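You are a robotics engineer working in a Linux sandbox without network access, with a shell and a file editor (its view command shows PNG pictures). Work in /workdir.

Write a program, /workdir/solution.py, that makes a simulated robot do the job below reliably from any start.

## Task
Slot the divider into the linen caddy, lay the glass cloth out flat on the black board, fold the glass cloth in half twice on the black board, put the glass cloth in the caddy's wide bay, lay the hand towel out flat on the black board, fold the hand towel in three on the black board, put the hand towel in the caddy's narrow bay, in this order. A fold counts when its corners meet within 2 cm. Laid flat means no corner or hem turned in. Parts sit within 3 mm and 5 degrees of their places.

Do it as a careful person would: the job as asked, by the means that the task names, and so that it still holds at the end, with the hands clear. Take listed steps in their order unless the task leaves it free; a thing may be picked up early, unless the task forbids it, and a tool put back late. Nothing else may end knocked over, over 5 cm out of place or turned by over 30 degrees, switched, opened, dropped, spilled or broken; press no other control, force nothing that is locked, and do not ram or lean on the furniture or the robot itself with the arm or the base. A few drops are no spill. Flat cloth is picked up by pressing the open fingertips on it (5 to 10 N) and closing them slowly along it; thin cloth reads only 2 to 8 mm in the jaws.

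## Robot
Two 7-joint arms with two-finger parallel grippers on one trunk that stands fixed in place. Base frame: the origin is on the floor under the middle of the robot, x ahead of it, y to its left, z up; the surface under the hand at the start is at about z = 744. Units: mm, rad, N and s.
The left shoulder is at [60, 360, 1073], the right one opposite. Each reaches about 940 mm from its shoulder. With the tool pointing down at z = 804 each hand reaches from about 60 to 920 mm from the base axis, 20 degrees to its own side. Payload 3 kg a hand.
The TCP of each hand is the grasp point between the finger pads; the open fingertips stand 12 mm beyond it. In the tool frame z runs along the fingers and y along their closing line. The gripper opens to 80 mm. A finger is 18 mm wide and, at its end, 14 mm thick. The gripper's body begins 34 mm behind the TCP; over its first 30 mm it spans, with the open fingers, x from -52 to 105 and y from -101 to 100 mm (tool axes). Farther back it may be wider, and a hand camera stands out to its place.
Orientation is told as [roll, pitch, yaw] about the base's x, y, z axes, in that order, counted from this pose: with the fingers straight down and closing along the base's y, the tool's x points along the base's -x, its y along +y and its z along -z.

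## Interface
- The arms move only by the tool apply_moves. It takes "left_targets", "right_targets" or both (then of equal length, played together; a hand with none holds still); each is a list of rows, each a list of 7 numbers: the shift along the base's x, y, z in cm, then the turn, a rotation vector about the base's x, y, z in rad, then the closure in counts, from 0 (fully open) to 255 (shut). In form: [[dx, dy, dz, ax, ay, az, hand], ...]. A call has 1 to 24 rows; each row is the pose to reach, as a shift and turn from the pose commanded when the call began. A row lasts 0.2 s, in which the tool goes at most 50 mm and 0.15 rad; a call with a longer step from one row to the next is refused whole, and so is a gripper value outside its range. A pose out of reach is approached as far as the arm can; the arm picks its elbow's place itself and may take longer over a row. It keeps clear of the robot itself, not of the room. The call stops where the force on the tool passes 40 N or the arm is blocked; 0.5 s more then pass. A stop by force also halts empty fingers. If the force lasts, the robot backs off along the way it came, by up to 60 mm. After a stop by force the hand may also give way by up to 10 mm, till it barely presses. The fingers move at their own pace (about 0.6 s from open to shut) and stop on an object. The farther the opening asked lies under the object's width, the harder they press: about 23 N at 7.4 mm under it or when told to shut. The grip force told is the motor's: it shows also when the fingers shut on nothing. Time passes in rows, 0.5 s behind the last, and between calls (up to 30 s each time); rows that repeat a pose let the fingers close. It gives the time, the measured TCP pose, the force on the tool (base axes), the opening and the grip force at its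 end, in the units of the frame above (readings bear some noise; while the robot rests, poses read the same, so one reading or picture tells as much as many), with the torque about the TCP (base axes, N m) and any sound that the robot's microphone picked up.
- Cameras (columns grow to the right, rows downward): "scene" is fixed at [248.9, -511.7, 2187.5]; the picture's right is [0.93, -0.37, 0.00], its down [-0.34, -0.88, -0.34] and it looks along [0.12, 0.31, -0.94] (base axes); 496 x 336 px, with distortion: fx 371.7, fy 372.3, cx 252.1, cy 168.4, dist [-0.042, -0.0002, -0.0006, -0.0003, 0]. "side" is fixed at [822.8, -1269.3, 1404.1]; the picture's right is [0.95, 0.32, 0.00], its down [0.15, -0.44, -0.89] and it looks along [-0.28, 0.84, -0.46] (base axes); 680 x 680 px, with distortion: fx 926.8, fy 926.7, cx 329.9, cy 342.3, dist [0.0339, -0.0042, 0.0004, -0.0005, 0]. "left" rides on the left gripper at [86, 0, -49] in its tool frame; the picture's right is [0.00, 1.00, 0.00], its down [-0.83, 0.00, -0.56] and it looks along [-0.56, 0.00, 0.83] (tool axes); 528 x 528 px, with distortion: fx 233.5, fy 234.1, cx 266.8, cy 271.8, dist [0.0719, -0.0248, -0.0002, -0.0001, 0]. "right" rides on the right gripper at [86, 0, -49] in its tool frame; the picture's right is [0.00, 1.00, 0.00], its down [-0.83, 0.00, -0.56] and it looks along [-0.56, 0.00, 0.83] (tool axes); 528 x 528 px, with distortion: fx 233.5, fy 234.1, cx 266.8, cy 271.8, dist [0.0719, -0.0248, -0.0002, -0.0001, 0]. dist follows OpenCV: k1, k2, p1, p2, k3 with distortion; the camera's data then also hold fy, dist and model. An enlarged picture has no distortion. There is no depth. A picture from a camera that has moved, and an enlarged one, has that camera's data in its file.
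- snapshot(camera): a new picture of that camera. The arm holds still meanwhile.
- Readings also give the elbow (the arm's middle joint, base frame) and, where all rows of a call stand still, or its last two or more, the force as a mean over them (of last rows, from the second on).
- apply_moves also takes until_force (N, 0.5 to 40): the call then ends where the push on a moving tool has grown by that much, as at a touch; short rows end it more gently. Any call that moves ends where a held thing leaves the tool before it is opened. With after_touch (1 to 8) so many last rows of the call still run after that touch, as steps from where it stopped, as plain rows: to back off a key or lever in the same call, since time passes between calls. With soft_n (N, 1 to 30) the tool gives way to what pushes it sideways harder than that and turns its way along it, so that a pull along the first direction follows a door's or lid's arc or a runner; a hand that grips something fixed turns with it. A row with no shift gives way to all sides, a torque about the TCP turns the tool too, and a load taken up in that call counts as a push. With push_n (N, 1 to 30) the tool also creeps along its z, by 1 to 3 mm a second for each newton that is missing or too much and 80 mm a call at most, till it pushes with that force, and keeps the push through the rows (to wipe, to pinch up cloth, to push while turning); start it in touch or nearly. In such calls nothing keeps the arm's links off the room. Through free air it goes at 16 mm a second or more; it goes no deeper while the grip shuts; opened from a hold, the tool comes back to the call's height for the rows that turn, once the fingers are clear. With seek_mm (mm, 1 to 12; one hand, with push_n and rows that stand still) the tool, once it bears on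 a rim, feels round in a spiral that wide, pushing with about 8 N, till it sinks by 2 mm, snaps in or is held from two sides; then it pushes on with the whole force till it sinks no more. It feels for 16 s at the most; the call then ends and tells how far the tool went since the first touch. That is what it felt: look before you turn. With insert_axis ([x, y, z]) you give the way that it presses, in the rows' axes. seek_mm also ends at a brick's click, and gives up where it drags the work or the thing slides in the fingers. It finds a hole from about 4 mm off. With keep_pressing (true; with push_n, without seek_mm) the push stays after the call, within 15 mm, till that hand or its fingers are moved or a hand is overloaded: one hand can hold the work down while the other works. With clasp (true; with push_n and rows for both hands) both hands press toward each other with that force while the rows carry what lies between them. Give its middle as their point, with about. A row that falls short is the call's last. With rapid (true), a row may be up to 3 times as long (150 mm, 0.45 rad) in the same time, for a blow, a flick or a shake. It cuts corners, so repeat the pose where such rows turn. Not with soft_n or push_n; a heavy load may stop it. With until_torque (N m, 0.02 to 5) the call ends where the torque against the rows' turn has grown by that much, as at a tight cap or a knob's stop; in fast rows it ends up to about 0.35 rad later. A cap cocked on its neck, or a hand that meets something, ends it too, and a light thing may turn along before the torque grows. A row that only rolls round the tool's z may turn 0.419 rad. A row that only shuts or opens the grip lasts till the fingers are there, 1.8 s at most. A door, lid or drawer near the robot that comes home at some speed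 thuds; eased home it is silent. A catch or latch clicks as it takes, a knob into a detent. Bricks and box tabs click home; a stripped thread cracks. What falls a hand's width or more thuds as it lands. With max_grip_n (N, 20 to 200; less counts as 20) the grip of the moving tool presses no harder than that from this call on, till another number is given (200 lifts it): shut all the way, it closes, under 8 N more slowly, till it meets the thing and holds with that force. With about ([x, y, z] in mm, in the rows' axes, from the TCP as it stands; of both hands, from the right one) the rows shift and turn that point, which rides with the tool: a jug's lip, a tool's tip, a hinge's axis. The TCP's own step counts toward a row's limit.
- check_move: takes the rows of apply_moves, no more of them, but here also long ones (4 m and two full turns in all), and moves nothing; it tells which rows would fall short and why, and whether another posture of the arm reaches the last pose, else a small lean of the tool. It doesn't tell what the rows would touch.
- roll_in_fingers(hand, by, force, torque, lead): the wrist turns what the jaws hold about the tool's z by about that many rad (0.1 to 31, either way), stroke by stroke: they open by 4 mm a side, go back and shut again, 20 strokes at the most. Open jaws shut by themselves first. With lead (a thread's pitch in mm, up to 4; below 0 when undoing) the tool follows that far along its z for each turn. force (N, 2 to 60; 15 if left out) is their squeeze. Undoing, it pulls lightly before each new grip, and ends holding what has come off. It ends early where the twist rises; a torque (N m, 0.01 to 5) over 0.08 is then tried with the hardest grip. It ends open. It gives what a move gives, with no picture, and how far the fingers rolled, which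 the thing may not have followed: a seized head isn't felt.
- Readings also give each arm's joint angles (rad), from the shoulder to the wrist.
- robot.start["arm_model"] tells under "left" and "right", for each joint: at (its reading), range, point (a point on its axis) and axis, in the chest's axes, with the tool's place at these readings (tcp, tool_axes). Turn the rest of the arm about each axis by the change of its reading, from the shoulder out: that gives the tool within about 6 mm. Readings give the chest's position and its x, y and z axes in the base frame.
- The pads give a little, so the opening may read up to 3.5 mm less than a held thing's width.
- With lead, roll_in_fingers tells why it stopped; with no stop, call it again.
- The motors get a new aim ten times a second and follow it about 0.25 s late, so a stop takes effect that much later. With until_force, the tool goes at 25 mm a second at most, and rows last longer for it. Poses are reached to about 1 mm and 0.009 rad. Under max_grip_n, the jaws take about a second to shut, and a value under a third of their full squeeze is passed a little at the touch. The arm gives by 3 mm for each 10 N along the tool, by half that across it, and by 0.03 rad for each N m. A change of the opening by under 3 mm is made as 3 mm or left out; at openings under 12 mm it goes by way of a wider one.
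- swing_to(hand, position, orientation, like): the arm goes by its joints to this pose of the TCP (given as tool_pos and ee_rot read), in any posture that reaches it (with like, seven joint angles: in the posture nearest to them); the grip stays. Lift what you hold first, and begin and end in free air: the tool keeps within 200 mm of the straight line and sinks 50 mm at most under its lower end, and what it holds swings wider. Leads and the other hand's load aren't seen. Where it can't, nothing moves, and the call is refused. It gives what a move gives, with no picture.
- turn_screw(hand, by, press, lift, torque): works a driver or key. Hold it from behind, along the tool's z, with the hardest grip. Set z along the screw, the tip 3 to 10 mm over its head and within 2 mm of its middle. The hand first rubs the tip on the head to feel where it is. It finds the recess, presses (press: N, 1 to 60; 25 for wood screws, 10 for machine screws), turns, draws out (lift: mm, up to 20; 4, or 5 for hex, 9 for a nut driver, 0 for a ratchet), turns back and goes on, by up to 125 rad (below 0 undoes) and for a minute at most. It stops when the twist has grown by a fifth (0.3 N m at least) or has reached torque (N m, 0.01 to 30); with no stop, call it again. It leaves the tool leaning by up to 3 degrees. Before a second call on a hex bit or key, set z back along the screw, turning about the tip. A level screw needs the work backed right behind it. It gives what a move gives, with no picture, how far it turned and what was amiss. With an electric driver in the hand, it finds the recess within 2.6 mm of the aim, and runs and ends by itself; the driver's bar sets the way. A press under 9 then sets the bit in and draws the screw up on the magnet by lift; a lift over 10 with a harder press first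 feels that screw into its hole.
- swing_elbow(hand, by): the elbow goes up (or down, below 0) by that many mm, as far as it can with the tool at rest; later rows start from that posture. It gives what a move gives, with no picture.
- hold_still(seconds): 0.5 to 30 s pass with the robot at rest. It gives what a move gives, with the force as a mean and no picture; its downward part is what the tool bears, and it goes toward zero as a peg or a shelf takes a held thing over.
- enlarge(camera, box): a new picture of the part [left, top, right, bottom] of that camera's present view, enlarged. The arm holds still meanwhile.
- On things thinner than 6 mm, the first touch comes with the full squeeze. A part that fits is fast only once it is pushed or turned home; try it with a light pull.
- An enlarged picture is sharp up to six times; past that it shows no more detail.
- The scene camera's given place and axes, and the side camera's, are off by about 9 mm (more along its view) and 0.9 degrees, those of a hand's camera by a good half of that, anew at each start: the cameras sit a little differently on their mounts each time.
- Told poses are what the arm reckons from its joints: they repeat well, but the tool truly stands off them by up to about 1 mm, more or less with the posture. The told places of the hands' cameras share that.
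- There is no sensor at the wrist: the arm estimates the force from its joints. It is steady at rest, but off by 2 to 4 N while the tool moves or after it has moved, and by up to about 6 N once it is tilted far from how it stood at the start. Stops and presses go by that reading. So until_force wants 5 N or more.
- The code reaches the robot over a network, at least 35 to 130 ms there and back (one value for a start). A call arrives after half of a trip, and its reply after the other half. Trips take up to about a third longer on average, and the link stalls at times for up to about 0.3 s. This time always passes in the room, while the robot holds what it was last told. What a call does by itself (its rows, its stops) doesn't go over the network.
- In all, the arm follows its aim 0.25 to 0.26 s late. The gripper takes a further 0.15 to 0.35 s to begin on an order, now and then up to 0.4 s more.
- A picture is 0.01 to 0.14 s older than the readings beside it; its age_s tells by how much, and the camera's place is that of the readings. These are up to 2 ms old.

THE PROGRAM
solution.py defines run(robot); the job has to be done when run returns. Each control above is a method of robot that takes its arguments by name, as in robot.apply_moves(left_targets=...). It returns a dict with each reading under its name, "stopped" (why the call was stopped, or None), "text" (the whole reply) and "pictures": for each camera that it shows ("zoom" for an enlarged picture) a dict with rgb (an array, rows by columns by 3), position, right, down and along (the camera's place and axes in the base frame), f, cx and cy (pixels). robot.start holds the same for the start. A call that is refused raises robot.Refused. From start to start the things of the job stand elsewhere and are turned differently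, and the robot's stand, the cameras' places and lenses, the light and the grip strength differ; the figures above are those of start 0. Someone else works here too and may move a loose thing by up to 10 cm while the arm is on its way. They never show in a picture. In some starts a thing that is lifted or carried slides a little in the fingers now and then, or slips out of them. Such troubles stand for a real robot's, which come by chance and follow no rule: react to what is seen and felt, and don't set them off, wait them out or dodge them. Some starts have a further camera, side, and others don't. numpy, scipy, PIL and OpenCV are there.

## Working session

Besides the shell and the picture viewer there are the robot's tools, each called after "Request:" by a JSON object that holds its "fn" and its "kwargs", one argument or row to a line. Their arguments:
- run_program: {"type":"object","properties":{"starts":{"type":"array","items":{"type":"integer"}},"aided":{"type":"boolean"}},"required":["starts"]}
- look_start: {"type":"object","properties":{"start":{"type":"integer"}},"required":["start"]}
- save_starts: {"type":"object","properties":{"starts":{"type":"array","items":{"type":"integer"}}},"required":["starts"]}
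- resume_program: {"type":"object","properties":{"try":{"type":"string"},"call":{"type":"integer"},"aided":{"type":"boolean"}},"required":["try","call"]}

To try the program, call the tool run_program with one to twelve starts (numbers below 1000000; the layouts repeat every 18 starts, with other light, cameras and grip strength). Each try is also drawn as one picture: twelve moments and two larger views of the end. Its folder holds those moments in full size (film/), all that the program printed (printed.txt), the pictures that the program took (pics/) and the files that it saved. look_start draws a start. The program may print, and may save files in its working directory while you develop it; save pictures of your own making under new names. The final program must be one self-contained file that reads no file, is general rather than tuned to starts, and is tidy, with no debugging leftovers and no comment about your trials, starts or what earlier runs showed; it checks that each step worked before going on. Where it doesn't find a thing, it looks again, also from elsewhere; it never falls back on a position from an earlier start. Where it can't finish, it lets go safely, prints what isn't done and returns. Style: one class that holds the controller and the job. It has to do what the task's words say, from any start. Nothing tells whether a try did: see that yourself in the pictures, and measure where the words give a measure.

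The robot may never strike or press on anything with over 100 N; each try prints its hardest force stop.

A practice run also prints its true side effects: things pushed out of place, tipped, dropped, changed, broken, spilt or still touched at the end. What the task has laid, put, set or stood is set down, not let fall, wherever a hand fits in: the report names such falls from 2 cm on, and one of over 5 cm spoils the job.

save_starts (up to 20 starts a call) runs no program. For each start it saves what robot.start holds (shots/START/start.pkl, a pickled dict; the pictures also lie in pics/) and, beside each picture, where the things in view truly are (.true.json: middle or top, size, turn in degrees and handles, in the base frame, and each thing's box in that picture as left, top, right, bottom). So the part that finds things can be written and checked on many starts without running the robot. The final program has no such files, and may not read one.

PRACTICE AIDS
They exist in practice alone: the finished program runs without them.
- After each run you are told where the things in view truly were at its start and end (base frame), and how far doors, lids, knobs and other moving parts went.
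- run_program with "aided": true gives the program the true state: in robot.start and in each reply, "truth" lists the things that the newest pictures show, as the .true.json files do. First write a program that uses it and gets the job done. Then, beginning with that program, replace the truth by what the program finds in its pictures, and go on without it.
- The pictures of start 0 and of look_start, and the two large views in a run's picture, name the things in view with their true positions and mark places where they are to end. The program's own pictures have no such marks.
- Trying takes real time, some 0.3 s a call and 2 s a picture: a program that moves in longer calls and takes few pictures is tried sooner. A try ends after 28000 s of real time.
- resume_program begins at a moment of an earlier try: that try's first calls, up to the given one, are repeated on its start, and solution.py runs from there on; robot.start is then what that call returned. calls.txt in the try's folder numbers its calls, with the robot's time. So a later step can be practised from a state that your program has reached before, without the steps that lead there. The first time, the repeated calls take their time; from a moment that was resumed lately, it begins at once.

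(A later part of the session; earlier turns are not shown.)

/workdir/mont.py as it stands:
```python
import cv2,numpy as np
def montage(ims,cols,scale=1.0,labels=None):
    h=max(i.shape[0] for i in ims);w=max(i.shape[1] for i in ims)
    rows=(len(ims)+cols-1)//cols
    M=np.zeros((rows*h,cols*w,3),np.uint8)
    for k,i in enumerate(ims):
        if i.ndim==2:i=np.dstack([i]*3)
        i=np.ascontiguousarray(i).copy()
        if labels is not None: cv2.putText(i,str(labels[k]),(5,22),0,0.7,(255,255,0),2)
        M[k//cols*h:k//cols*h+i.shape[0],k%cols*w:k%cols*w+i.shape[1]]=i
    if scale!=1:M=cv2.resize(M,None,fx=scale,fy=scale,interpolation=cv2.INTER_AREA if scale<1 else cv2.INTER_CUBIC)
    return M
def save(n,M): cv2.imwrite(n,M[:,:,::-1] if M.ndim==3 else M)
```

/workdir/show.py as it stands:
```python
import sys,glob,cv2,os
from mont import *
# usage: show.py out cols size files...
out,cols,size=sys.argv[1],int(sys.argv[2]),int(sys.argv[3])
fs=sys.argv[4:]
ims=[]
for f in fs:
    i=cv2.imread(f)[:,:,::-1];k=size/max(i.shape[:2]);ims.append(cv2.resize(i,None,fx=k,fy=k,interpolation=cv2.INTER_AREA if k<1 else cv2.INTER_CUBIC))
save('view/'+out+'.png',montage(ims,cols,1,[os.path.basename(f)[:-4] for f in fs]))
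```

View /workdir/view/a.png

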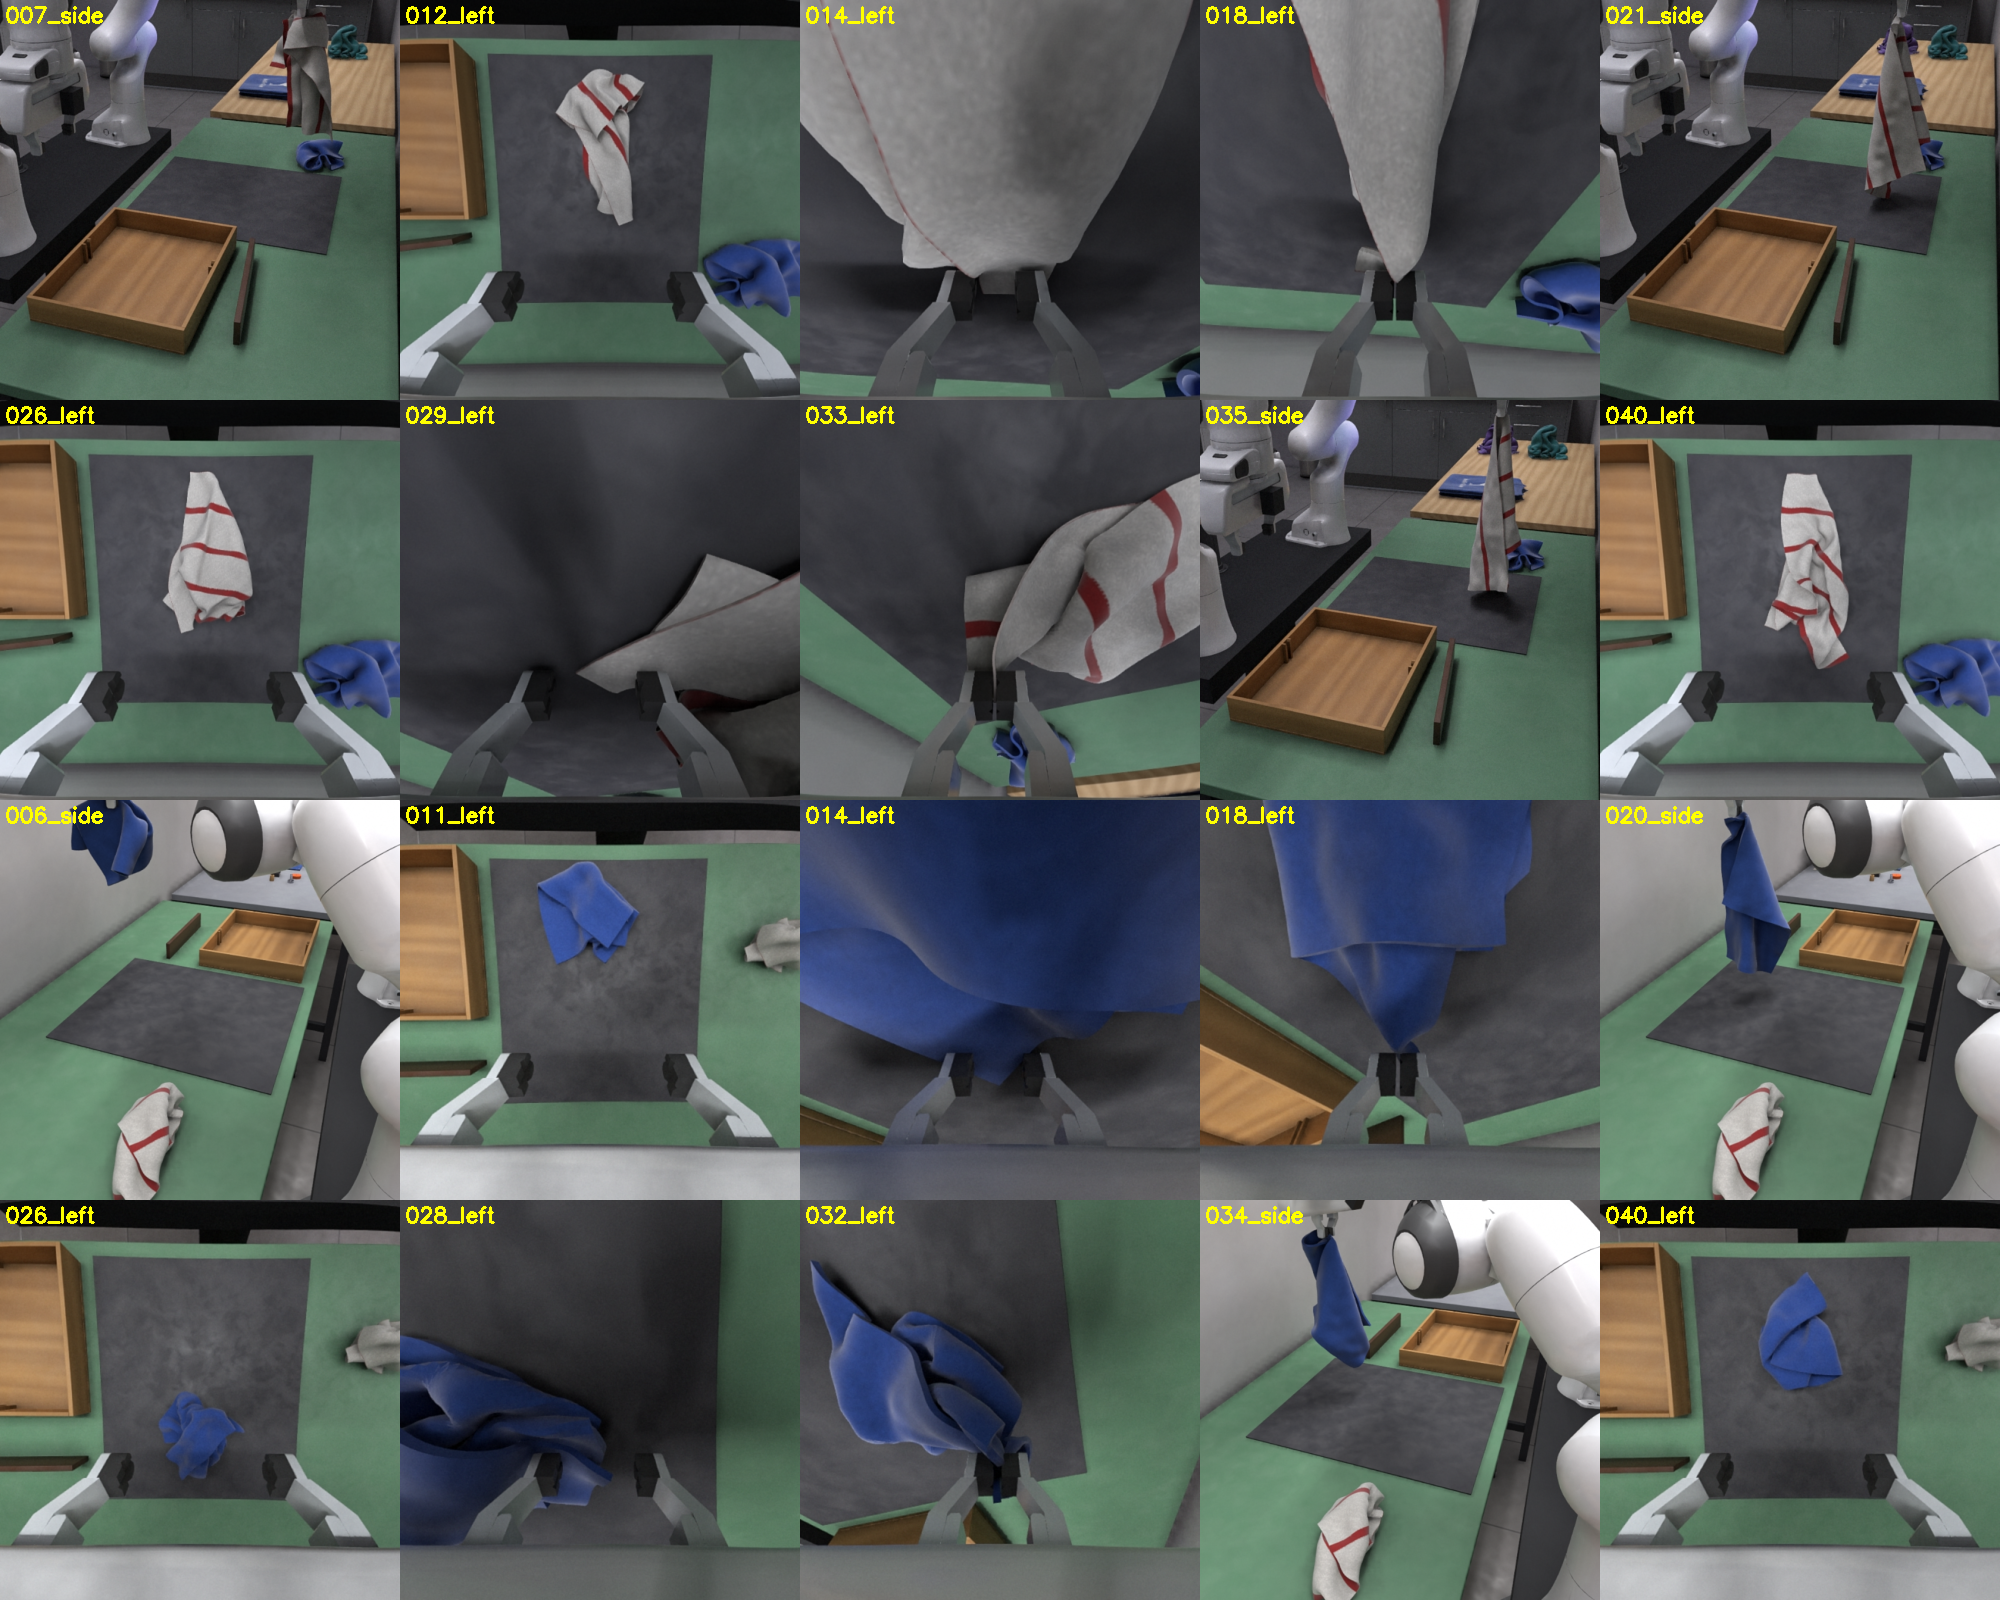

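```bash
cd /workdir
mkdir -p src; cat > src/a_head.py <<'E'
"""Fit a linen caddy's divider, then spread, fold and stow a glass cloth and a hand towel.

Lengths are in mm, angles in rad, places in the robot's base frame.
"""
from collections import namedtuple

import cv2
import numpy as np
from scipy import ndimage
from scipy.optimize import least_squares
from scipy.spatial.transform import Rotation

HANDS = ("left", "right")
SIDE = {"left": 1.0, "right": -1.0}
OTHER = {"left": "right", "right": "left"}
TOOL_DOWN = np.diag([-1.0, 1.0, -1.0])
UP = np.array([0.0, 0.0, 1.0])

# The arm.
UPPER_ARM, FOREARM, WRIST_OFFSET, HAND_LENGTH = 326.6, 392.8, 88.0, 207.0
WRIST_FAR, WRIST_NEAR = 703.0, 235.0
YAW_RANGE = (-3.45, 1.9)                # of the left tool against its arm; mirrored on the right
FINGERTIP = 12.0                        # beyond the TCP
CAMERA_MOUNT = np.array([86.0, 0.0, -48.0])

# The workplace.
BOARD_Z, TABLE_Z = 744.0, 740.0

# A tool pose: TCP, turn about the vertical, opening, and lean (a rotation vector; None: as reach needs).
Pose = namedtuple("Pose", "at yaw opening lean", defaults=(None, None, None))


class Trouble(Exception):
    """A step did not work."""


def unit(v):
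    v = np.asarray(v, float)
    return v / max(np.linalg.norm(v), 1e-9)


def heading(angle):
    return np.array([np.cos(angle), np.sin(angle)])


def angle_of(v):
    return float(np.arctan2(v[1], v[0]))


def normal_of(v):
    return np.array([-v[1], v[0]])


def wrap(angle, period=2 * np.pi):
    return (angle + period / 2) % period - period / 2


def at_height(xy, z):
    return np.array([xy[0], xy[1], z], float)


def turn(vector):
    return cv2.Rodrigues(np.asarray(vector, float))[0]


def turn_between(first, second):
    return Rotation.from_matrix(second @ first.T).as_rotvec()


def tool_axes(yaw, lean):
    return turn(lean) @ turn(yaw * UP) @ TOOL_DOWN

E
cat > src/c_motion.py <<'E'

class LinenJob:
    """The controller and the job."""

    def __init__(self, robot):
        self.robot = robot
        self.state = robot.start
        chest = np.array(robot.start["chest position"])
        self.shoulder = {h: chest + robot.start["arm_model"][h]["point"][0] for h in HANDS}
        self.opening = {h: 80.0 for h in HANDS}
        self.sunk = {h: 0.0 for h in HANDS}
        self.mount = {h: np.zeros(6) for h in HANDS}

    # ------------------------------------------------------------------ arm geometry

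    def tcp(self, hand):
        return np.array(self.state[hand + "_tool_pos"], float)

    def axes(self, hand):
        return Rotation.from_euler("xyz", self.state[hand + "_ee_rot"]).as_matrix() @ TOOL_DOWN

    def width(self, hand):
        return float(self.state[hand + "_width"])

    def force(self, hand):
        return np.array(self.state[hand + "_force"], float)

    def bearing(self, hand, at):
        return angle_of(np.asarray(at)[:2] - self.shoulder[hand][:2])

    def pose(self, hand):
        """The present pose, with the yaw counted within the wrist's range."""
        at, axes = self.tcp(hand), self.axes(hand)
        cross = np.cross(-UP, axes[:, 2])
        lean = unit(cross) * np.arctan2(np.linalg.norm(cross), -axes[2, 2])
        yaw = angle_of((turn(-lean) @ axes @ TOOL_DOWN)[:, 0])
        middle = self.bearing(hand, at) + SIDE[hand] * np.mean(YAW_RANGE)
        return Pose(at, middle + wrap(yaw - middle), self.opening[hand], lean)

    def yaws(self, hand, at, yaw, period=np.pi):
        """Those of the equivalent yaws that the wrist can take at a place."""
        bearing = self.bearing(hand, at)
        options = bearing + wrap(yaw - bearing, period) + period * np.arange(-2, 3)
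        return [y for y in options if YAW_RANGE[0] <= SIDE[hand] * (y - bearing) <= YAW_RANGE[1]]

    def needed_lean(self, hand, at):
        """The least outward lean of the fingers with which a place is reached; None if there is none."""
        offset = np.asarray(at) - self.shoulder[hand]
        tilt = np.linspace(-0.7, 1.3, 401)
        out = np.hypot(*offset[:2]) - HAND_LENGTH * np.sin(tilt) - WRIST_OFFSET * np.cos(tilt)
        up = offset[2] + HAND_LENGTH * np.cos(tilt) - WRIST_OFFSET * np.sin(tilt)
        fits = tilt[(np.hypot(out, up) <= WRIST_FAR) & (out >= WRIST_NEAR)]
        return float(fits[np.argmin(np.abs(fits))]) if len(fits) else None

    def lean_for(self, hand, at):
        tilt = self.needed_lean(hand, at)
        if tilt is None:
            raise Trouble("a place is out of the %s hand's reach" % hand)
        return at_height(-normal_of(heading(self.bearing(hand, at))) * tilt, 0.0)

    def arm_spheres(self, hand, pose):
        """Spheres (x, y, z, radius) that cover forearm, wrist, gripper and camera in a pose."""
        lean = self.lean_for(hand, pose.at) if pose.lean is None else pose.lean
        axes, shoulder = tool_axes(pose.yaw, lean), self.shoulder[hand]
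        along = axes[:, 2]
        flange = pose.at - HAND_LENGTH * along
        inward = shoulder - flange
        wrist = flange + WRIST_OFFSET * unit(inward - (inward @ along) * along)
        span, ahead = np.linalg.norm(wrist - shoulder), unit(wrist - shoulder)
        foot = (UPPER_ARM ** 2 - FOREARM ** 2 + span ** 2) / (2 * span)
        elbow = shoulder + foot * ahead + np.sqrt(max(UPPER_ARM ** 2 - foot ** 2, 0)) * unit(UP - ahead[2] * ahead)
        links = [[*(elbow + t * (wrist - elbow)), 70] for t in np.linspace(0, 1, 7)]
        parts = np.array([[0, 0, -250, 52], [0, 0, -200, 52], [0, 0, -150, 52], [0, 0, -110, 52], [0, 0, -65, 48],
                          [0, 40, -65, 36], [0, -40, -65, 36], [0, 76, -65, 34], [0, -76, -65, 34],
                          [88, 0, -55, 28], [0, 18, -5, 18], [0, -18, -5, 18]], float)
        parts[:, :3] = pose.at + parts[:, :3] @ axes.T
        return np.vstack([links, parts])

    def arm_gap(self, left, right):
        """The clearance between the two arms in these poses."""
        a, b = self.arm_spheres("left", left), self.arm_spheres("right", right)
        return float((np.linalg.norm(a[:, None, :3] - b[None, :, :3], axis=2) - a[:, None, 3] - b[None, :, 3]).min())

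    # ------------------------------------------------------------------ moving

    def apply(self, rows, **options):
        """Play rows of (TCP, tool axes, opening) for one hand or both."""
        for hand, poses in rows.items():
            axes = self.axes(hand)
            origin = self.tcp(hand) + self.sunk[hand] * axes[:, 2]
            options[hand + "_targets"] = [
                [*((at - origin) / 10).tolist(), *turn_between(axes, aim).tolist(), int(round(255 * (1 - gap / 80)))]
                for at, aim, gap in poses]
        self.state = self.robot.apply_moves(**options)
        for hand, poses in rows.items():
            self.opening[hand] = poses[-1][2]
            self.sunk[hand] = 0.3 * options.get("push_n", 0.0)
        return self.state["stopped"]

    def leg(self, hand, start, end, count):
        """Rows that lead from one pose to the next."""
        rest = start.lean - self.lean_for(hand, start.at) if end.lean is None else None
        rows = []
        for t in np.arange(count + 1) / count:
            at = start.at + t * (end.at - start.at)
            if end.lean is None:
                lean = self.lean_for(hand, at) + (1 - t) * rest
            else:
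                lean = start.lean + t * (end.lean - start.lean)
            rows.append((at, tool_axes(start.yaw + t * (end.yaw - start.yaw), lean), end.opening))
        return rows, end._replace(lean=lean)

    def move(self, ways, pace=44.0, **options):
        """Lead the hands through their lists of poses, at so many mm a row. Returns why it stopped, if it did."""
        rapid = pace > 46
        turn_pace = 0.36 if rapid else 0.135
        now = {hand: self.pose(hand) for hand in ways}
        rows = {hand: [] for hand in ways}
        for goals in zip(*ways.values()):
            goals = {hand: Pose(now[hand].at if goal.at is None else np.asarray(goal.at, float),
                                now[hand].yaw if goal.yaw is None else goal.yaw,
                                now[hand].opening if goal.opening is None else goal.opening, goal.lean)
                     for hand, goal in zip(ways, goals)}
            count = max(1, *(int(np.ceil(np.linalg.norm(goals[h].at - now[h].at) / pace)) for h in ways))
            while True:
                legs = {hand: self.leg(hand, now[hand], goals[hand], count) for hand in ways}
                widest = max(np.linalg.norm(turn_between(a[1], b[1]))
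                             for part, _ in legs.values() for a, b in zip(part, part[1:]))
                if widest <= turn_pace:
                    break
                count = max(count + 1, int(count * widest / turn_pace))
            for hand, (part, now[hand]) in legs.items():
                rows[hand] += part[1:]
        if rapid:
            options["rapid"] = True
        for first in range(0, len(rows[next(iter(ways))]), 24):
            part = {hand: rows[hand][first:first + 24] for hand in ways}
            stopped = self.apply(part, **options)
            if stopped:
                return stopped
            if any(np.linalg.norm(self.tcp(hand) - part[hand][-1][0]) > 12 for hand in ways):
                return "fell short"
        return None

    def go(self, ways, pace=44.0):
        """A move that has to arrive."""
        stopped = self.move(ways, pace)
        if stopped:
            raise Trouble("a move ended early: %s" % stopped)

    def grip(self, hands, openings, **options):
        """Work the fingers where the hands stand."""
        return self.apply({hand: [(self.tcp(hand) + self.sunk[hand] * self.axes(hand)[:, 2], self.axes(hand), gap)
                                  for gap in openings] for hand in hands}, **options)

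    def rest_pose(self, hand):
        at = at_height(self.shoulder[hand][:2] + 400 * heading(0.75 * SIDE[hand]), 1080)
        return Pose(at, 0.0, 80.0)

    def camera_pose(self, hand, eye, yaw, tilt):
        """The pose that puts a hand's camera at a place, the fingers tilted back under it by an angle."""
        lean = at_height(normal_of(heading(yaw)) * tilt, 0.0)
        return Pose(eye - tool_axes(yaw, lean) @ CAMERA_MOUNT, yaw, 80.0, lean)

    def reaches(self, hand, pose):
        along = tool_axes(pose.yaw, pose.lean)[:, 2]
        offset = pose.at - HAND_LENGTH * along - self.shoulder[hand]
        wrist = offset - WRIST_OFFSET * unit(offset - (offset @ along) * along)
        twist = SIDE[hand] * (pose.yaw - self.bearing(hand, pose.at))
        return (np.linalg.norm(wrist) <= WRIST_FAR and np.hypot(*wrist[:2]) >= WRIST_NEAR
                and YAW_RANGE[0] <= twist <= YAW_RANGE[1])
E
cat > src/dev.py <<'E'

import time, pickle, traceback, json
SX=[565.0,598.6,427.3,406.1,672.8,473.4,507.5,462.2,483.9,519.6,600.4,652.7,624.2,567.9,403.9,617.8,408.6,547.0]
np.set_printoptions(precision=1,suppress=True,linewidth=200)
class Spy:
    def __init__(s,robot):
        s.r=robot;s.start=robot.start;s.Refused=robot.Refused;s.truth={};s.n=0;s.t0=time.time();s.t=robot.start.get('time_s',0);s.f=open('log.txt','w');s.g=open('texts.txt','w');s.last=robot.start;s.note(robot.start)
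    def note(s,o):
        for x in o.get('truth') or []: s.truth[x['name']]=x
        if 'time_s' in o: s.t=o['time_s'];s.last=o
    def log(s,*a): print('[%d %.0f|%.0f]'%(s.n,s.t,time.time()-s.t0),*a,file=s.f,flush=True)
    def __getattr__(s,name):
        def call(**kw):
            o=getattr(s.r,name)(**kw);s.n+=1;s.note(o)
            print('#',s.n,name,{k:(v if 'targets' not in k else (len(v),np.round(v[-1],2).tolist())) for k,v in kw.items()},'\n',o['text'],file=s.g,flush=True)
            for n in('glass cloth','hand towel'):
                if n in s.truth: print('T',n,s.truth[n]['own_corners'],file=s.g,flush=True)
            if o.get('stopped'): s.log('STOPPED',o['stopped'])
            for c,p in (o.get('pictures') or {}).items():
                q=dict(p);q['rgb']=cv2.imencode('.png',p['rgb'][:,:,::-1])[1]
                pickle.dump(dict(pic=q,cam=kw.get('camera'),truth=s.truth,state={k:v for k,v in s.last.items() if k not in('pictures','truth','text','arm_model')},extra=s.extra()),open('p%04d.pkl'%s.n,'wb'))
            return o
        return call
class Dev(LinenJob):
    def __init__(s,robot):
        spy=Spy(robot);spy.extra=lambda:{k:(tuple(v) if isinstance(v,tuple) else v) for k,v in vars(s).items() if k in('mount','board','caddy')}
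        if 'arm_model' not in robot.start:
            spy.start=dict(robot.hold_still(seconds=.5));spy.note(spy.start);spy.start['arm_model']={h:{'point':[[60,360*SIDE[h],0]]} for h in HANDS}
        super().__init__(spy);s.log=spy.log;s.T=spy.truth
        s.k=int(np.argmin(np.abs(np.array(SX)-spy.start['left_tool_pos'][0])))
    def own(s,n): return np.array(s.T[n]['own_corners'])
def run(robot):
    j=Exp(robot)
    try: j.main()
    except Exception: j.log('EXC',traceback.format_exc())
    j.log('END')
E
cat > src/e3.py <<'E'
class Exp(Dev):
    def main(s):
        bd=np.array(s.T['black board']['top'])
        s.go({h:[s.rest_pose(h)] for h in HANDS},100);s.log('rest')
        s.robot.snapshot(camera='scene')
        for h in HANDS:
            for dyaw,z,tilt in[(0,1150,.3),(1.3,1050,.2),(-1.3,1050,.2),(0,900,0)]:
                for back in np.arange(0,500,20):
                    b=s.bearing(h,bd);yaw=b+dyaw
                    eye=at_height(bd[:2]-heading(yaw)*(z-744)*np.tan(.35-tilt)-heading(b)*back,z)
                    p=s.camera_pose(h,eye,yaw,tilt)
                    if s.reaches(h,p):break
                r=s.move({h:[p]},100);s.log(h,back,r,s.tcp(h)-p.at)
                s.robot.snapshot(camera=h)
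            if h=='left': s.go({h:[s.rest_pose(h)]},100)
        cd=np.array(s.T["caddy's wide bay"]['top'])+[0,104,0];h='right'
        for eye,yaw,tilt in[(cd+[0,0,350],0,.3),(cd+[-60,0,200],0,0)]:
            p=s.camera_pose(h,eye,yaw,tilt);r=s.move({h:[p]},100);s.log('caddy',s.reaches(h,p),r)
            pic=s.robot.snapshot(camera=h)['pictures'][h]
        if s.k<2:
          for e in(-1,1):
            d=cd+[e*140,0,40]-pic['position'];u=pic['f']*(d@pic['right'])/(d@pic['along'])+pic['cx'];v=pic['f']*(d@pic['down'])/(d@pic['along'])+pic['cy']
            if 0<v<528: s.robot.enlarge(camera=h,box=[int(u-44),int(max(v-44,0)),int(u+44),int(v+44)])
        dv=np.array(s.T['divider']['centre']);yaw=np.radians(s.T['divider']['yaw'])+np.pi/2
        r=s.move({h:[Pose(dv+[0,0,150],yaw,80)]},100);s.log('div',r,s.pose(h))
        s.robot.snapshot(camera=h)
        # touch
        q=bd+[-100,-100,0]
        s.go({h:[Pose(q+[0,0,150],0,40),Pose(q+[0,0,40])]},100);s.go({h:[Pose(q+[0,0,15])]})
        s.grip([h],[40]*6,push_n=7);s.log('touch',s.tcp(h),s.force(h))
        s.robot.snapshot(camera=h)
        s.grip([h],[30,20,10,0],push_n=7);s.log('touch',s.tcp(h),s.force(h),s.width(h),s.state['right_finger_force'])
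        s.go({h:[Pose(q+[0,0,100],0,40)]});s.log('up',s.tcp(h)-q)
        if abs(bd[1])<100:
            for yl,yr in[(-1.57,1.57),(0,0),(-.8,.8)]:
                s.go({'left':[Pose([550,200,900],yl,30)],'right':[Pose([550,-200,900],yr,30)]},100)
                o=s.robot.check_move(left_targets=[[0,-(4+i*.6),0,0,0,0,160] for i in range(24)],right_targets=[[0,4+i*.6,0,0,0,0,160] for i in range(24)])
                s.log(yl,o['text'][:400],[(i+1,round(s.arm_gap(Pose(np.array([550,160-6*i,900]),yl),Pose(np.array([550,-160+6*i,900]),yr)))) for i in range(0,24,2)])
            s.robot.snapshot(camera='side')
E
cat > mk.sh <<'E'
#!/bin/bash
# mk.sh exp  -> dev build ; mk.sh -> final
cd /workdir
if [ -n "$1" ]; then cat src/[a-y]_*.py src/dev.py src/$1.py > solution.py; else cat src/[a-z]_*.py > solution.py; fi
python3 -m py_compile solution.py; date
E
chmod +x mk.sh; bash mk.sh e3; df -h /workdir
```

```text
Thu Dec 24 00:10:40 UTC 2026
Filesystem      Size  Used Avail Use% Mounted on
/dev/vda        252G  1.5G   80G   2% /
```

Request:
{"fn": "run_program", "kwargs": {
  "starts": [0,1,3,14,17],
  "aided": true
}}

```text
start 0: the program ran to its end; ended at 40 s after 39 calls; force stops 0; side effects: none; picture: runs/005_start0/film.png
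truly, at the start (base frame, mm): divider middle [645.0, -396.0, 766.0], turned 7.0 degrees; glass cloth middle [469.0, 423.0, 774.0], its own corners [[475.0, 414.0, 741.0], [467.0, 313.0, 750.0], [530.0, 410.0, 741.0], [394.0, 489.0, 741.0]], 13% lying open; black board top [525.0, 28.0, 744.0], turned -90.0 degrees; caddy's wide bay top [430.0, -486.0, 746.0], turned -90.0 degrees; hand towel middle [700.0, 366.0, 762.0], its own corners [[729.0, 361.0, 743.0], [747.0, 269.0, 770.0], [781.0, 346.0, 762.0], [716.0, 499.0, 747.0]], 31% lying open; caddy's narrow bay top [430.0, -301.0, 746.0], turned -90.0 degrees; linen caddy middle [430.0, -405.0, 767.0], turned -90.0 degrees
truly, at the end (base frame, mm): divider middle [645.0, -396.0, 766.0], turned 7.0 degrees; glass cloth middle [469.0, 423.0, 774.0], its own corners [[475.0, 414.0, 741.0], [467.0, 313.0, 750.0], [530.0, 410.0, 741.0], [394.0, 489.0, 741.0]], 13% lying open; black board top [525.0, 28.0, 744.0], turned -90.0 degrees; caddy's wide bay top [430.0, -486.0, 746.0], turned -90.0 degrees; hand towel middle [700.0, 366.0, 762.0], its own corners [[729.0, 361.0, 743.0], [747.0, 269.0, 770.0], [781.0, 346.0, 762.0], [716.0, 499.0, 747.0]], 31% lying open; caddy's narrow bay top [430.0, -301.0, 746.0], turned -90.0 degrees; linen caddy middle [430.0, -405.0, 767.0], turned -90.0 degrees

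start 1: the program ran to its end; ended at 42 s after 39 calls; force stops 1, the hardest at 40 N; side effects: none; picture: runs/005_start1/film.png
truly, at the start (base frame, mm): divider middle [819.0, -449.0, 766.0], turned -4.0 degrees; glass cloth middle [584.0, 359.0, 769.0], its own corners [[599.0, 344.0, 741.0], [591.0, 248.0, 748.0], [627.0, 354.0, 741.0], [517.0, 497.0, 741.0]], 17% lying open; black board top [675.0, -22.0, 744.0], turned -90.0 degrees; caddy's wide bay top [580.0, -536.0, 746.0], turned -90.0 degrees; hand towel middle [802.0, 304.0, 761.0], its own corners [[829.0, 296.0, 743.0], [851.0, 204.0, 771.0], [877.0, 267.0, 758.0], [822.0, 449.0, 749.0]], 32% lying open; caddy's narrow bay top [580.0, -351.0, 746.0], turned -90.0 degrees; linen caddy middle [580.0, -455.0, 767.0], turned -90.0 degrees
truly, at the end (base frame, mm): divider middle [819.0, -449.0, 766.0], turned -4.0 degrees; glass cloth middle [584.0, 359.0, 769.0], its own corners [[599.0, 344.0, 741.0], [591.0, 248.0, 748.0], [627.0, 354.0, 741.0], [517.0, 497.0, 741.0]], 17% lying open; black board top [675.0, -22.0, 744.0], turned -90.0 degrees; caddy's wide bay top [580.0, -536.0, 746.0], turned -90.0 degrees; hand towel middle [802.0, 304.0, 761.0], its own corners [[829.0, 296.0, 743.0], [851.0, 204.0, 771.0], [877.0, 267.0, 758.0], [822.0, 449.0, 749.0]], 32% lying open; caddy's narrow bay top [580.0, -351.0, 746.0], turned -90.0 degrees; linen caddy middle [580.0, -455.0, 767.0], turned -90.0 degrees

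start 3: the program ran to its end; ended at 34 s after 31 calls; force stops 1, the hardest at 40 N; side effects: none; picture: runs/005_start3/film.png
truly, at the start (base frame, mm): divider middle [766.0, -662.0, 766.0], turned 17.0 degrees; glass cloth middle [536.0, 72.0, 767.0], its own corners [[537.0, 55.0, 741.0], [525.0, -35.0, 741.0], [593.0, 70.0, 741.0], [522.0, 232.0, 741.0]], 22% lying open; black board top [625.0, -272.0, 744.0], turned -90.0 degrees; caddy's wide bay top [530.0, -786.0, 746.0], turned -90.0 degrees; hand towel middle [787.0, 94.0, 760.0], its own corners [[818.0, 95.0, 743.0], [868.0, 21.0, 772.0], [872.0, 62.0, 761.0], [744.0, 236.0, 749.0]], 31% lying open; caddy's narrow bay top [530.0, -601.0, 746.0], turned -90.0 degrees; linen caddy middle [530.0, -705.0, 767.0], turned -90.0 degrees
truly, at the end (base frame, mm): divider middle [766.0, -662.0, 766.0], turned 17.0 degrees; glass cloth middle [536.0, 72.0, 767.0], its own corners [[537.0, 55.0, 741.0], [525.0, -35.0, 741.0], [593.0, 70.0, 741.0], [522.0, 232.0, 741.0]], 22% lying open; black board top [625.0, -272.0, 744.0], turned -90.0 degrees; caddy's wide bay top [530.0, -786.0, 746.0], turned -90.0 degrees; hand towel middle [787.0, 94.0, 760.0], its own corners [[818.0, 95.0, 743.0], [868.0, 21.0, 772.0], [872.0, 62.0, 761.0], [744.0, 236.0, 749.0]], 31% lying open; caddy's narrow bay top [530.0, -601.0, 746.0], turned -90.0 degrees; linen caddy middle [530.0, -705.0, 767.0], turned -90.0 degrees

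start 14: the program ran to its end; ended at 36 s after 31 calls; force stops 1, the hardest at 40 N; side effects: none; picture: runs/005_start14/film.png
truly, at the start (base frame, mm): divider middle [633.0, -755.0, 766.0], turned -12.0 degrees; glass cloth middle [349.0, 2.0, 770.0], its own corners [[364.0, -18.0, 741.0], [325.0, -104.0, 746.0], [396.0, -36.0, 748.0], [324.0, 135.0, 741.0]], 14% lying open; black board top [525.0, -372.0, 744.0], turned -90.0 degrees; caddy's wide bay top [430.0, -886.0, 746.0], turned -90.0 degrees; hand towel middle [681.0, 52.0, 761.0], its own corners [[706.0, 40.0, 743.0], [715.0, -52.0, 774.0], [757.0, 6.0, 755.0], [732.0, 156.0, 743.0]], 29% lying open; caddy's narrow bay top [430.0, -701.0, 746.0], turned -90.0 degrees; linen caddy middle [430.0, -805.0, 767.0], turned -90.0 degrees
truly, at the end (base frame, mm): divider middle [633.0, -755.0, 766.0], turned -12.0 degrees; glass cloth middle [349.0, 2.0, 770.0], its own corners [[364.0, -18.0, 741.0], [325.0, -104.0, 746.0], [396.0, -36.0, 748.0], [324.0, 135.0, 741.0]], 14% lying open; black board top [525.0, -372.0, 744.0], turned -90.0 degrees; caddy's wide bay top [430.0, -886.0, 746.0], turned -90.0 degrees; hand towel middle [681.0, 52.0, 761.0], its own corners [[706.0, 40.0, 743.0], [715.0, -52.0, 774.0], [757.0, 6.0, 755.0], [732.0, 156.0, 743.0]], 29% lying open; caddy's narrow bay top [430.0, -701.0, 746.0], turned -90.0 degrees; linen caddy middle [430.0, -805.0, 767.0], turned -90.0 degrees

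start 17: the program ran to its end; ended at 41 s after 38 calls; force stops 1, the hardest at 40 N; side effects: none; picture: runs/005_start17/film.png
truly, at the start (base frame, mm): divider middle [848.0, -407.0, 766.0], turned -7.0 degrees; glass cloth middle [556.0, 329.0, 770.0], its own corners [[572.0, 299.0, 741.0], [550.0, 216.0, 743.0], [612.0, 275.0, 753.0], [520.0, 475.0, 741.0]], 15% lying open; black board top [675.0, -22.0, 744.0], turned -90.0 degrees; caddy's wide bay top [580.0, -536.0, 746.0], turned -90.0 degrees; hand towel middle [780.0, 317.0, 762.0], its own corners [[805.0, 306.0, 743.0], [796.0, 213.0, 771.0], [834.0, 249.0, 761.0], [829.0, 444.0, 748.0]], 31% lying open; caddy's narrow bay top [580.0, -351.0, 746.0], turned -90.0 degrees; linen caddy middle [580.0, -455.0, 767.0], turned -90.0 degrees
truly, at the end (base frame, mm): divider middle [848.0, -407.0, 766.0], turned -7.0 degrees; glass cloth middle [556.0, 329.0, 770.0], its own corners [[572.0, 299.0, 741.0], [550.0, 216.0, 743.0], [612.0, 275.0, 753.0], [520.0, 475.0, 741.0]], 15% lying open; black board top [675.0, -22.0, 744.0], turned -90.0 degrees; caddy's wide bay top [580.0, -536.0, 746.0], turned -90.0 degrees; hand towel middle [780.0, 317.0, 762.0], its own corners [[805.0, 306.0, 743.0], [796.0, 213.0, 771.0], [834.0, 249.0, 761.0], [829.0, 444.0, 748.0]], 31% lying open; caddy's narrow bay top [580.0, -351.0, 746.0], turned -90.0 degrees; linen caddy middle [580.0, -455.0, 767.0], turned -90.0 degrees
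```

```bash
cd /workdir; cat runs/005_start{0,14}/log.txt; grep -v None runs/005_start{1,3,17}/log.txt | cut -c1-200
```

```text
[1 2|2] rest
[3 4|5] left 0 None [0.9 1.1 0.4]
[5 6|7] left 0 None [-0.5  0.2 -0.8]
[7 8|10] left 0 None [ 1.  -0.2 -0.5]
[9 10|13] left 0 None [-0.4 -0.9  1.5]
[12 15|18] right 0 None [-0.4  0.4 -0.3]
[14 16|21] right 0 None [ 0.7 -0.5  1. ]
[16 19|24] right 0 None [ 0.   1.  -0.2]
[18 21|27] right 0 None [-0.3 -0.6 -0.5]
[20 22|30] caddy True None
[22 24|32] caddy True None
[25 26|36] div None Pose(at=array([ 646.1, -395.6,  916. ]), yaw=np.float64(1.6980000000000004), opening=80, lean=array([-0., -0.,  0.]))
[29 31|41] touch [424.3 -72.2 755.8] [-1.3 -3.2  8.1]
[31 33|44] touch [425.3 -71.5 755.8] [ 2.9 -0.6  7.1] 0.0 17.9
[32 34|45] up [-1.3 -0.9 98.2]
[34 37|48] -1.57 every row is in reach [(1, 216), (3, 192), (5, 168), (7, 144), (9, 120), (11, 96), (13, 72), (15, 48), (17, 24), (19, 0), (21, -24), (23, -48)]
[36 38|50] 0 every row is in reach [(1, 100), (3, 76), (5, 52), (7, 28), (9, 4), (11, -20), (13, -44), (15, -68), (17, -58), (19, -58), (21, -78), (23, -68)]
[38 40|51] -0.8 every row is in reach [(1, 146), (3, 122), (5, 98), (7, 74), (9, 50), (11, 26), (13, 2), (15, -22), (17, -46), (19, -66), (21, -48), (23, -72)]
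[39 40|53] END
[1 3|2] rest
[3 6|5] left 240 None [-0.5 -0.6  1.5]
[5 7|8] left 120 None [ 1.  -0.5  0.4]
[7 10|11] left 120 None [-0.2  0.8 -2.3]
[9 12|14] left 120 None [-0.6 -0.2  1. ]
[12 17|21] right 0 None [ 0.9  1.6 -0.7]
[14 19|24] right 0 None [ 0.5 -2.9  0.4]
[16 22|27] right 0 None [-0.2  1.2  0.1]
[18 23|30] right 0 None [-0.4  0.4  0.9]
[20 26|34] caddy True None
[22 28|37] caddy True None
[24 29|40] div None Pose(at=array([ 633.4, -755.2,  916.7]), yaw=np.float64(1.3719779997488315), opening=80, lean=array([-0.,  0.,  0.]))
[28 34|46] touch [ 425.2 -472.   756.5] [-1.2 -0.3  6.2]
[30 35|49] STOPPED stopped in row 4 (right hand): the force on the tool passed its limit at 40 N (the readings are from after the stop); the commanded pose is now the measured one
[30 35|49] touch [ 425.4 -471.5  756.5] [-2.3  1.1  4.6] 9.6 0.0
[31 36|50] up [ -0.4  -0.2 101.2]
[31 36|50] END
runs/005_start1/log.txt:[1 3|2] rest
runs/005_start1/log.txt:[29 33|43] touch [ 574.7 -121.9  756.2] [-2.8 -1.4  6.7]
runs/005_start1/log.txt:[31 35|45] STOPPED stopped in row 3 (right hand): the force on the tool passed its limit at 40 N (the readings are from after the stop); the commanded pose is now the measured 
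runs/005_start1/log.txt:[31 35|45] touch [ 575.5 -122.4  756.5] [ 0.4  1.1 -0.2] 10.2 0.1
runs/005_start1/log.txt:[32 36|47] up [  0.6   0.9 102.9]
runs/005_start1/log.txt:[34 38|49] -1.57 every row is in reach [(1, 216), (3, 192), (5, 168), (7, 144), (9, 120), (11, 96), (13, 72), (15, 48), (17, 24), (19, 0), (21, -24), (23, -48)]
runs/005_start1/log.txt:[36 41|51] 0 every row is in reach [(1, 100), (3, 76), (5, 52), (7, 28), (9, 4), (11, -20), (13, -44), (15, -68), (17, -58), (19, -58), (21, -78), (23, -68)]
runs/005_start1/log.txt:[38 42|53] -0.8 every row is in reach [(1, 146), (3, 122), (5, 98), (7, 74), (9, 50), (11, 26), (13, 2), (15, -22), (17, -46), (19, -66), (21, -48), (23, -72)]
runs/005_start1/log.txt:[39 42|55] END
runs/005_start3/log.txt:[1 2|1] rest
runs/005_start3/log.txt:[28 31|44] touch [ 524.5 -371.9  756.3] [-3.1  0.7  7.3]
runs/005_start3/log.txt:[30 33|47] STOPPED stopped in row 4 (right hand): the force on the tool passed its limit at 40 N (the readings are from after the stop); the commanded pose is now the measured 
runs/005_start3/log.txt:[30 33|47] touch [ 524.5 -372.   756.3] [-3.1 -0.2  1.8] 9.7 0.0
runs/005_start3/log.txt:[31 34|49] up [  0.6   0.2 102. ]
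runs/005_start3/log.txt:[31 34|49] END
runs/005_start17/log.txt:[1 3|2] rest
runs/005_start17/log.txt:[28 31|38] STOPPED stopped in row 3 (right hand): the force on the tool passed its limit at 40 N (the readings are from after the stop); the commanded pose is now the measured
runs/005_start17/log.txt:[28 31|38] touch [ 573.5 -121.7  756.6] [ 2.2  0.7 -1.3]
runs/005_start17/log.txt:[30 33|41] touch [ 574.6 -121.6  756.3] [ 0.5 -1.7  6.6] 0.0 15.4
runs/005_start17/log.txt:[31 34|43] up [-0.4  0.1 99. ]
runs/005_start17/log.txt:[33 37|47] -1.57 every row is in reach [(1, 216), (3, 192), (5, 168), (7, 144), (9, 120), (11, 96), (13, 72), (15, 48), (17, 24), (19, 0), (21, -24), (23, -48)]
runs/005_start17/log.txt:[35 40|51] 0 every row is in reach [(1, 100), (3, 76), (5, 52), (7, 28), (9, 4), (11, -20), (13, -44), (15, -68), (17, -58), (19, -58), (21, -78), (23, -68)]
runs/005_start17/log.txt:[37 41|53] -0.8 every row is in reach [(1, 146), (3, 122), (5, 98), (7, 74), (9, 50), (11, 26), (13, 2), (15, -22), (17, -46), (19, -66), (21, -48), (23, -72)]
runs/005_start17/log.txt:[38 41|56] END
```

```bash
cd /workdir; python3 show.py a 5 400 $(ls runs/005_start0/pics/*.png | tail -n +10) $(ls runs/005_start14/pics/*.png | tail -n +5 | head -4)
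```

```text
(no output)
```

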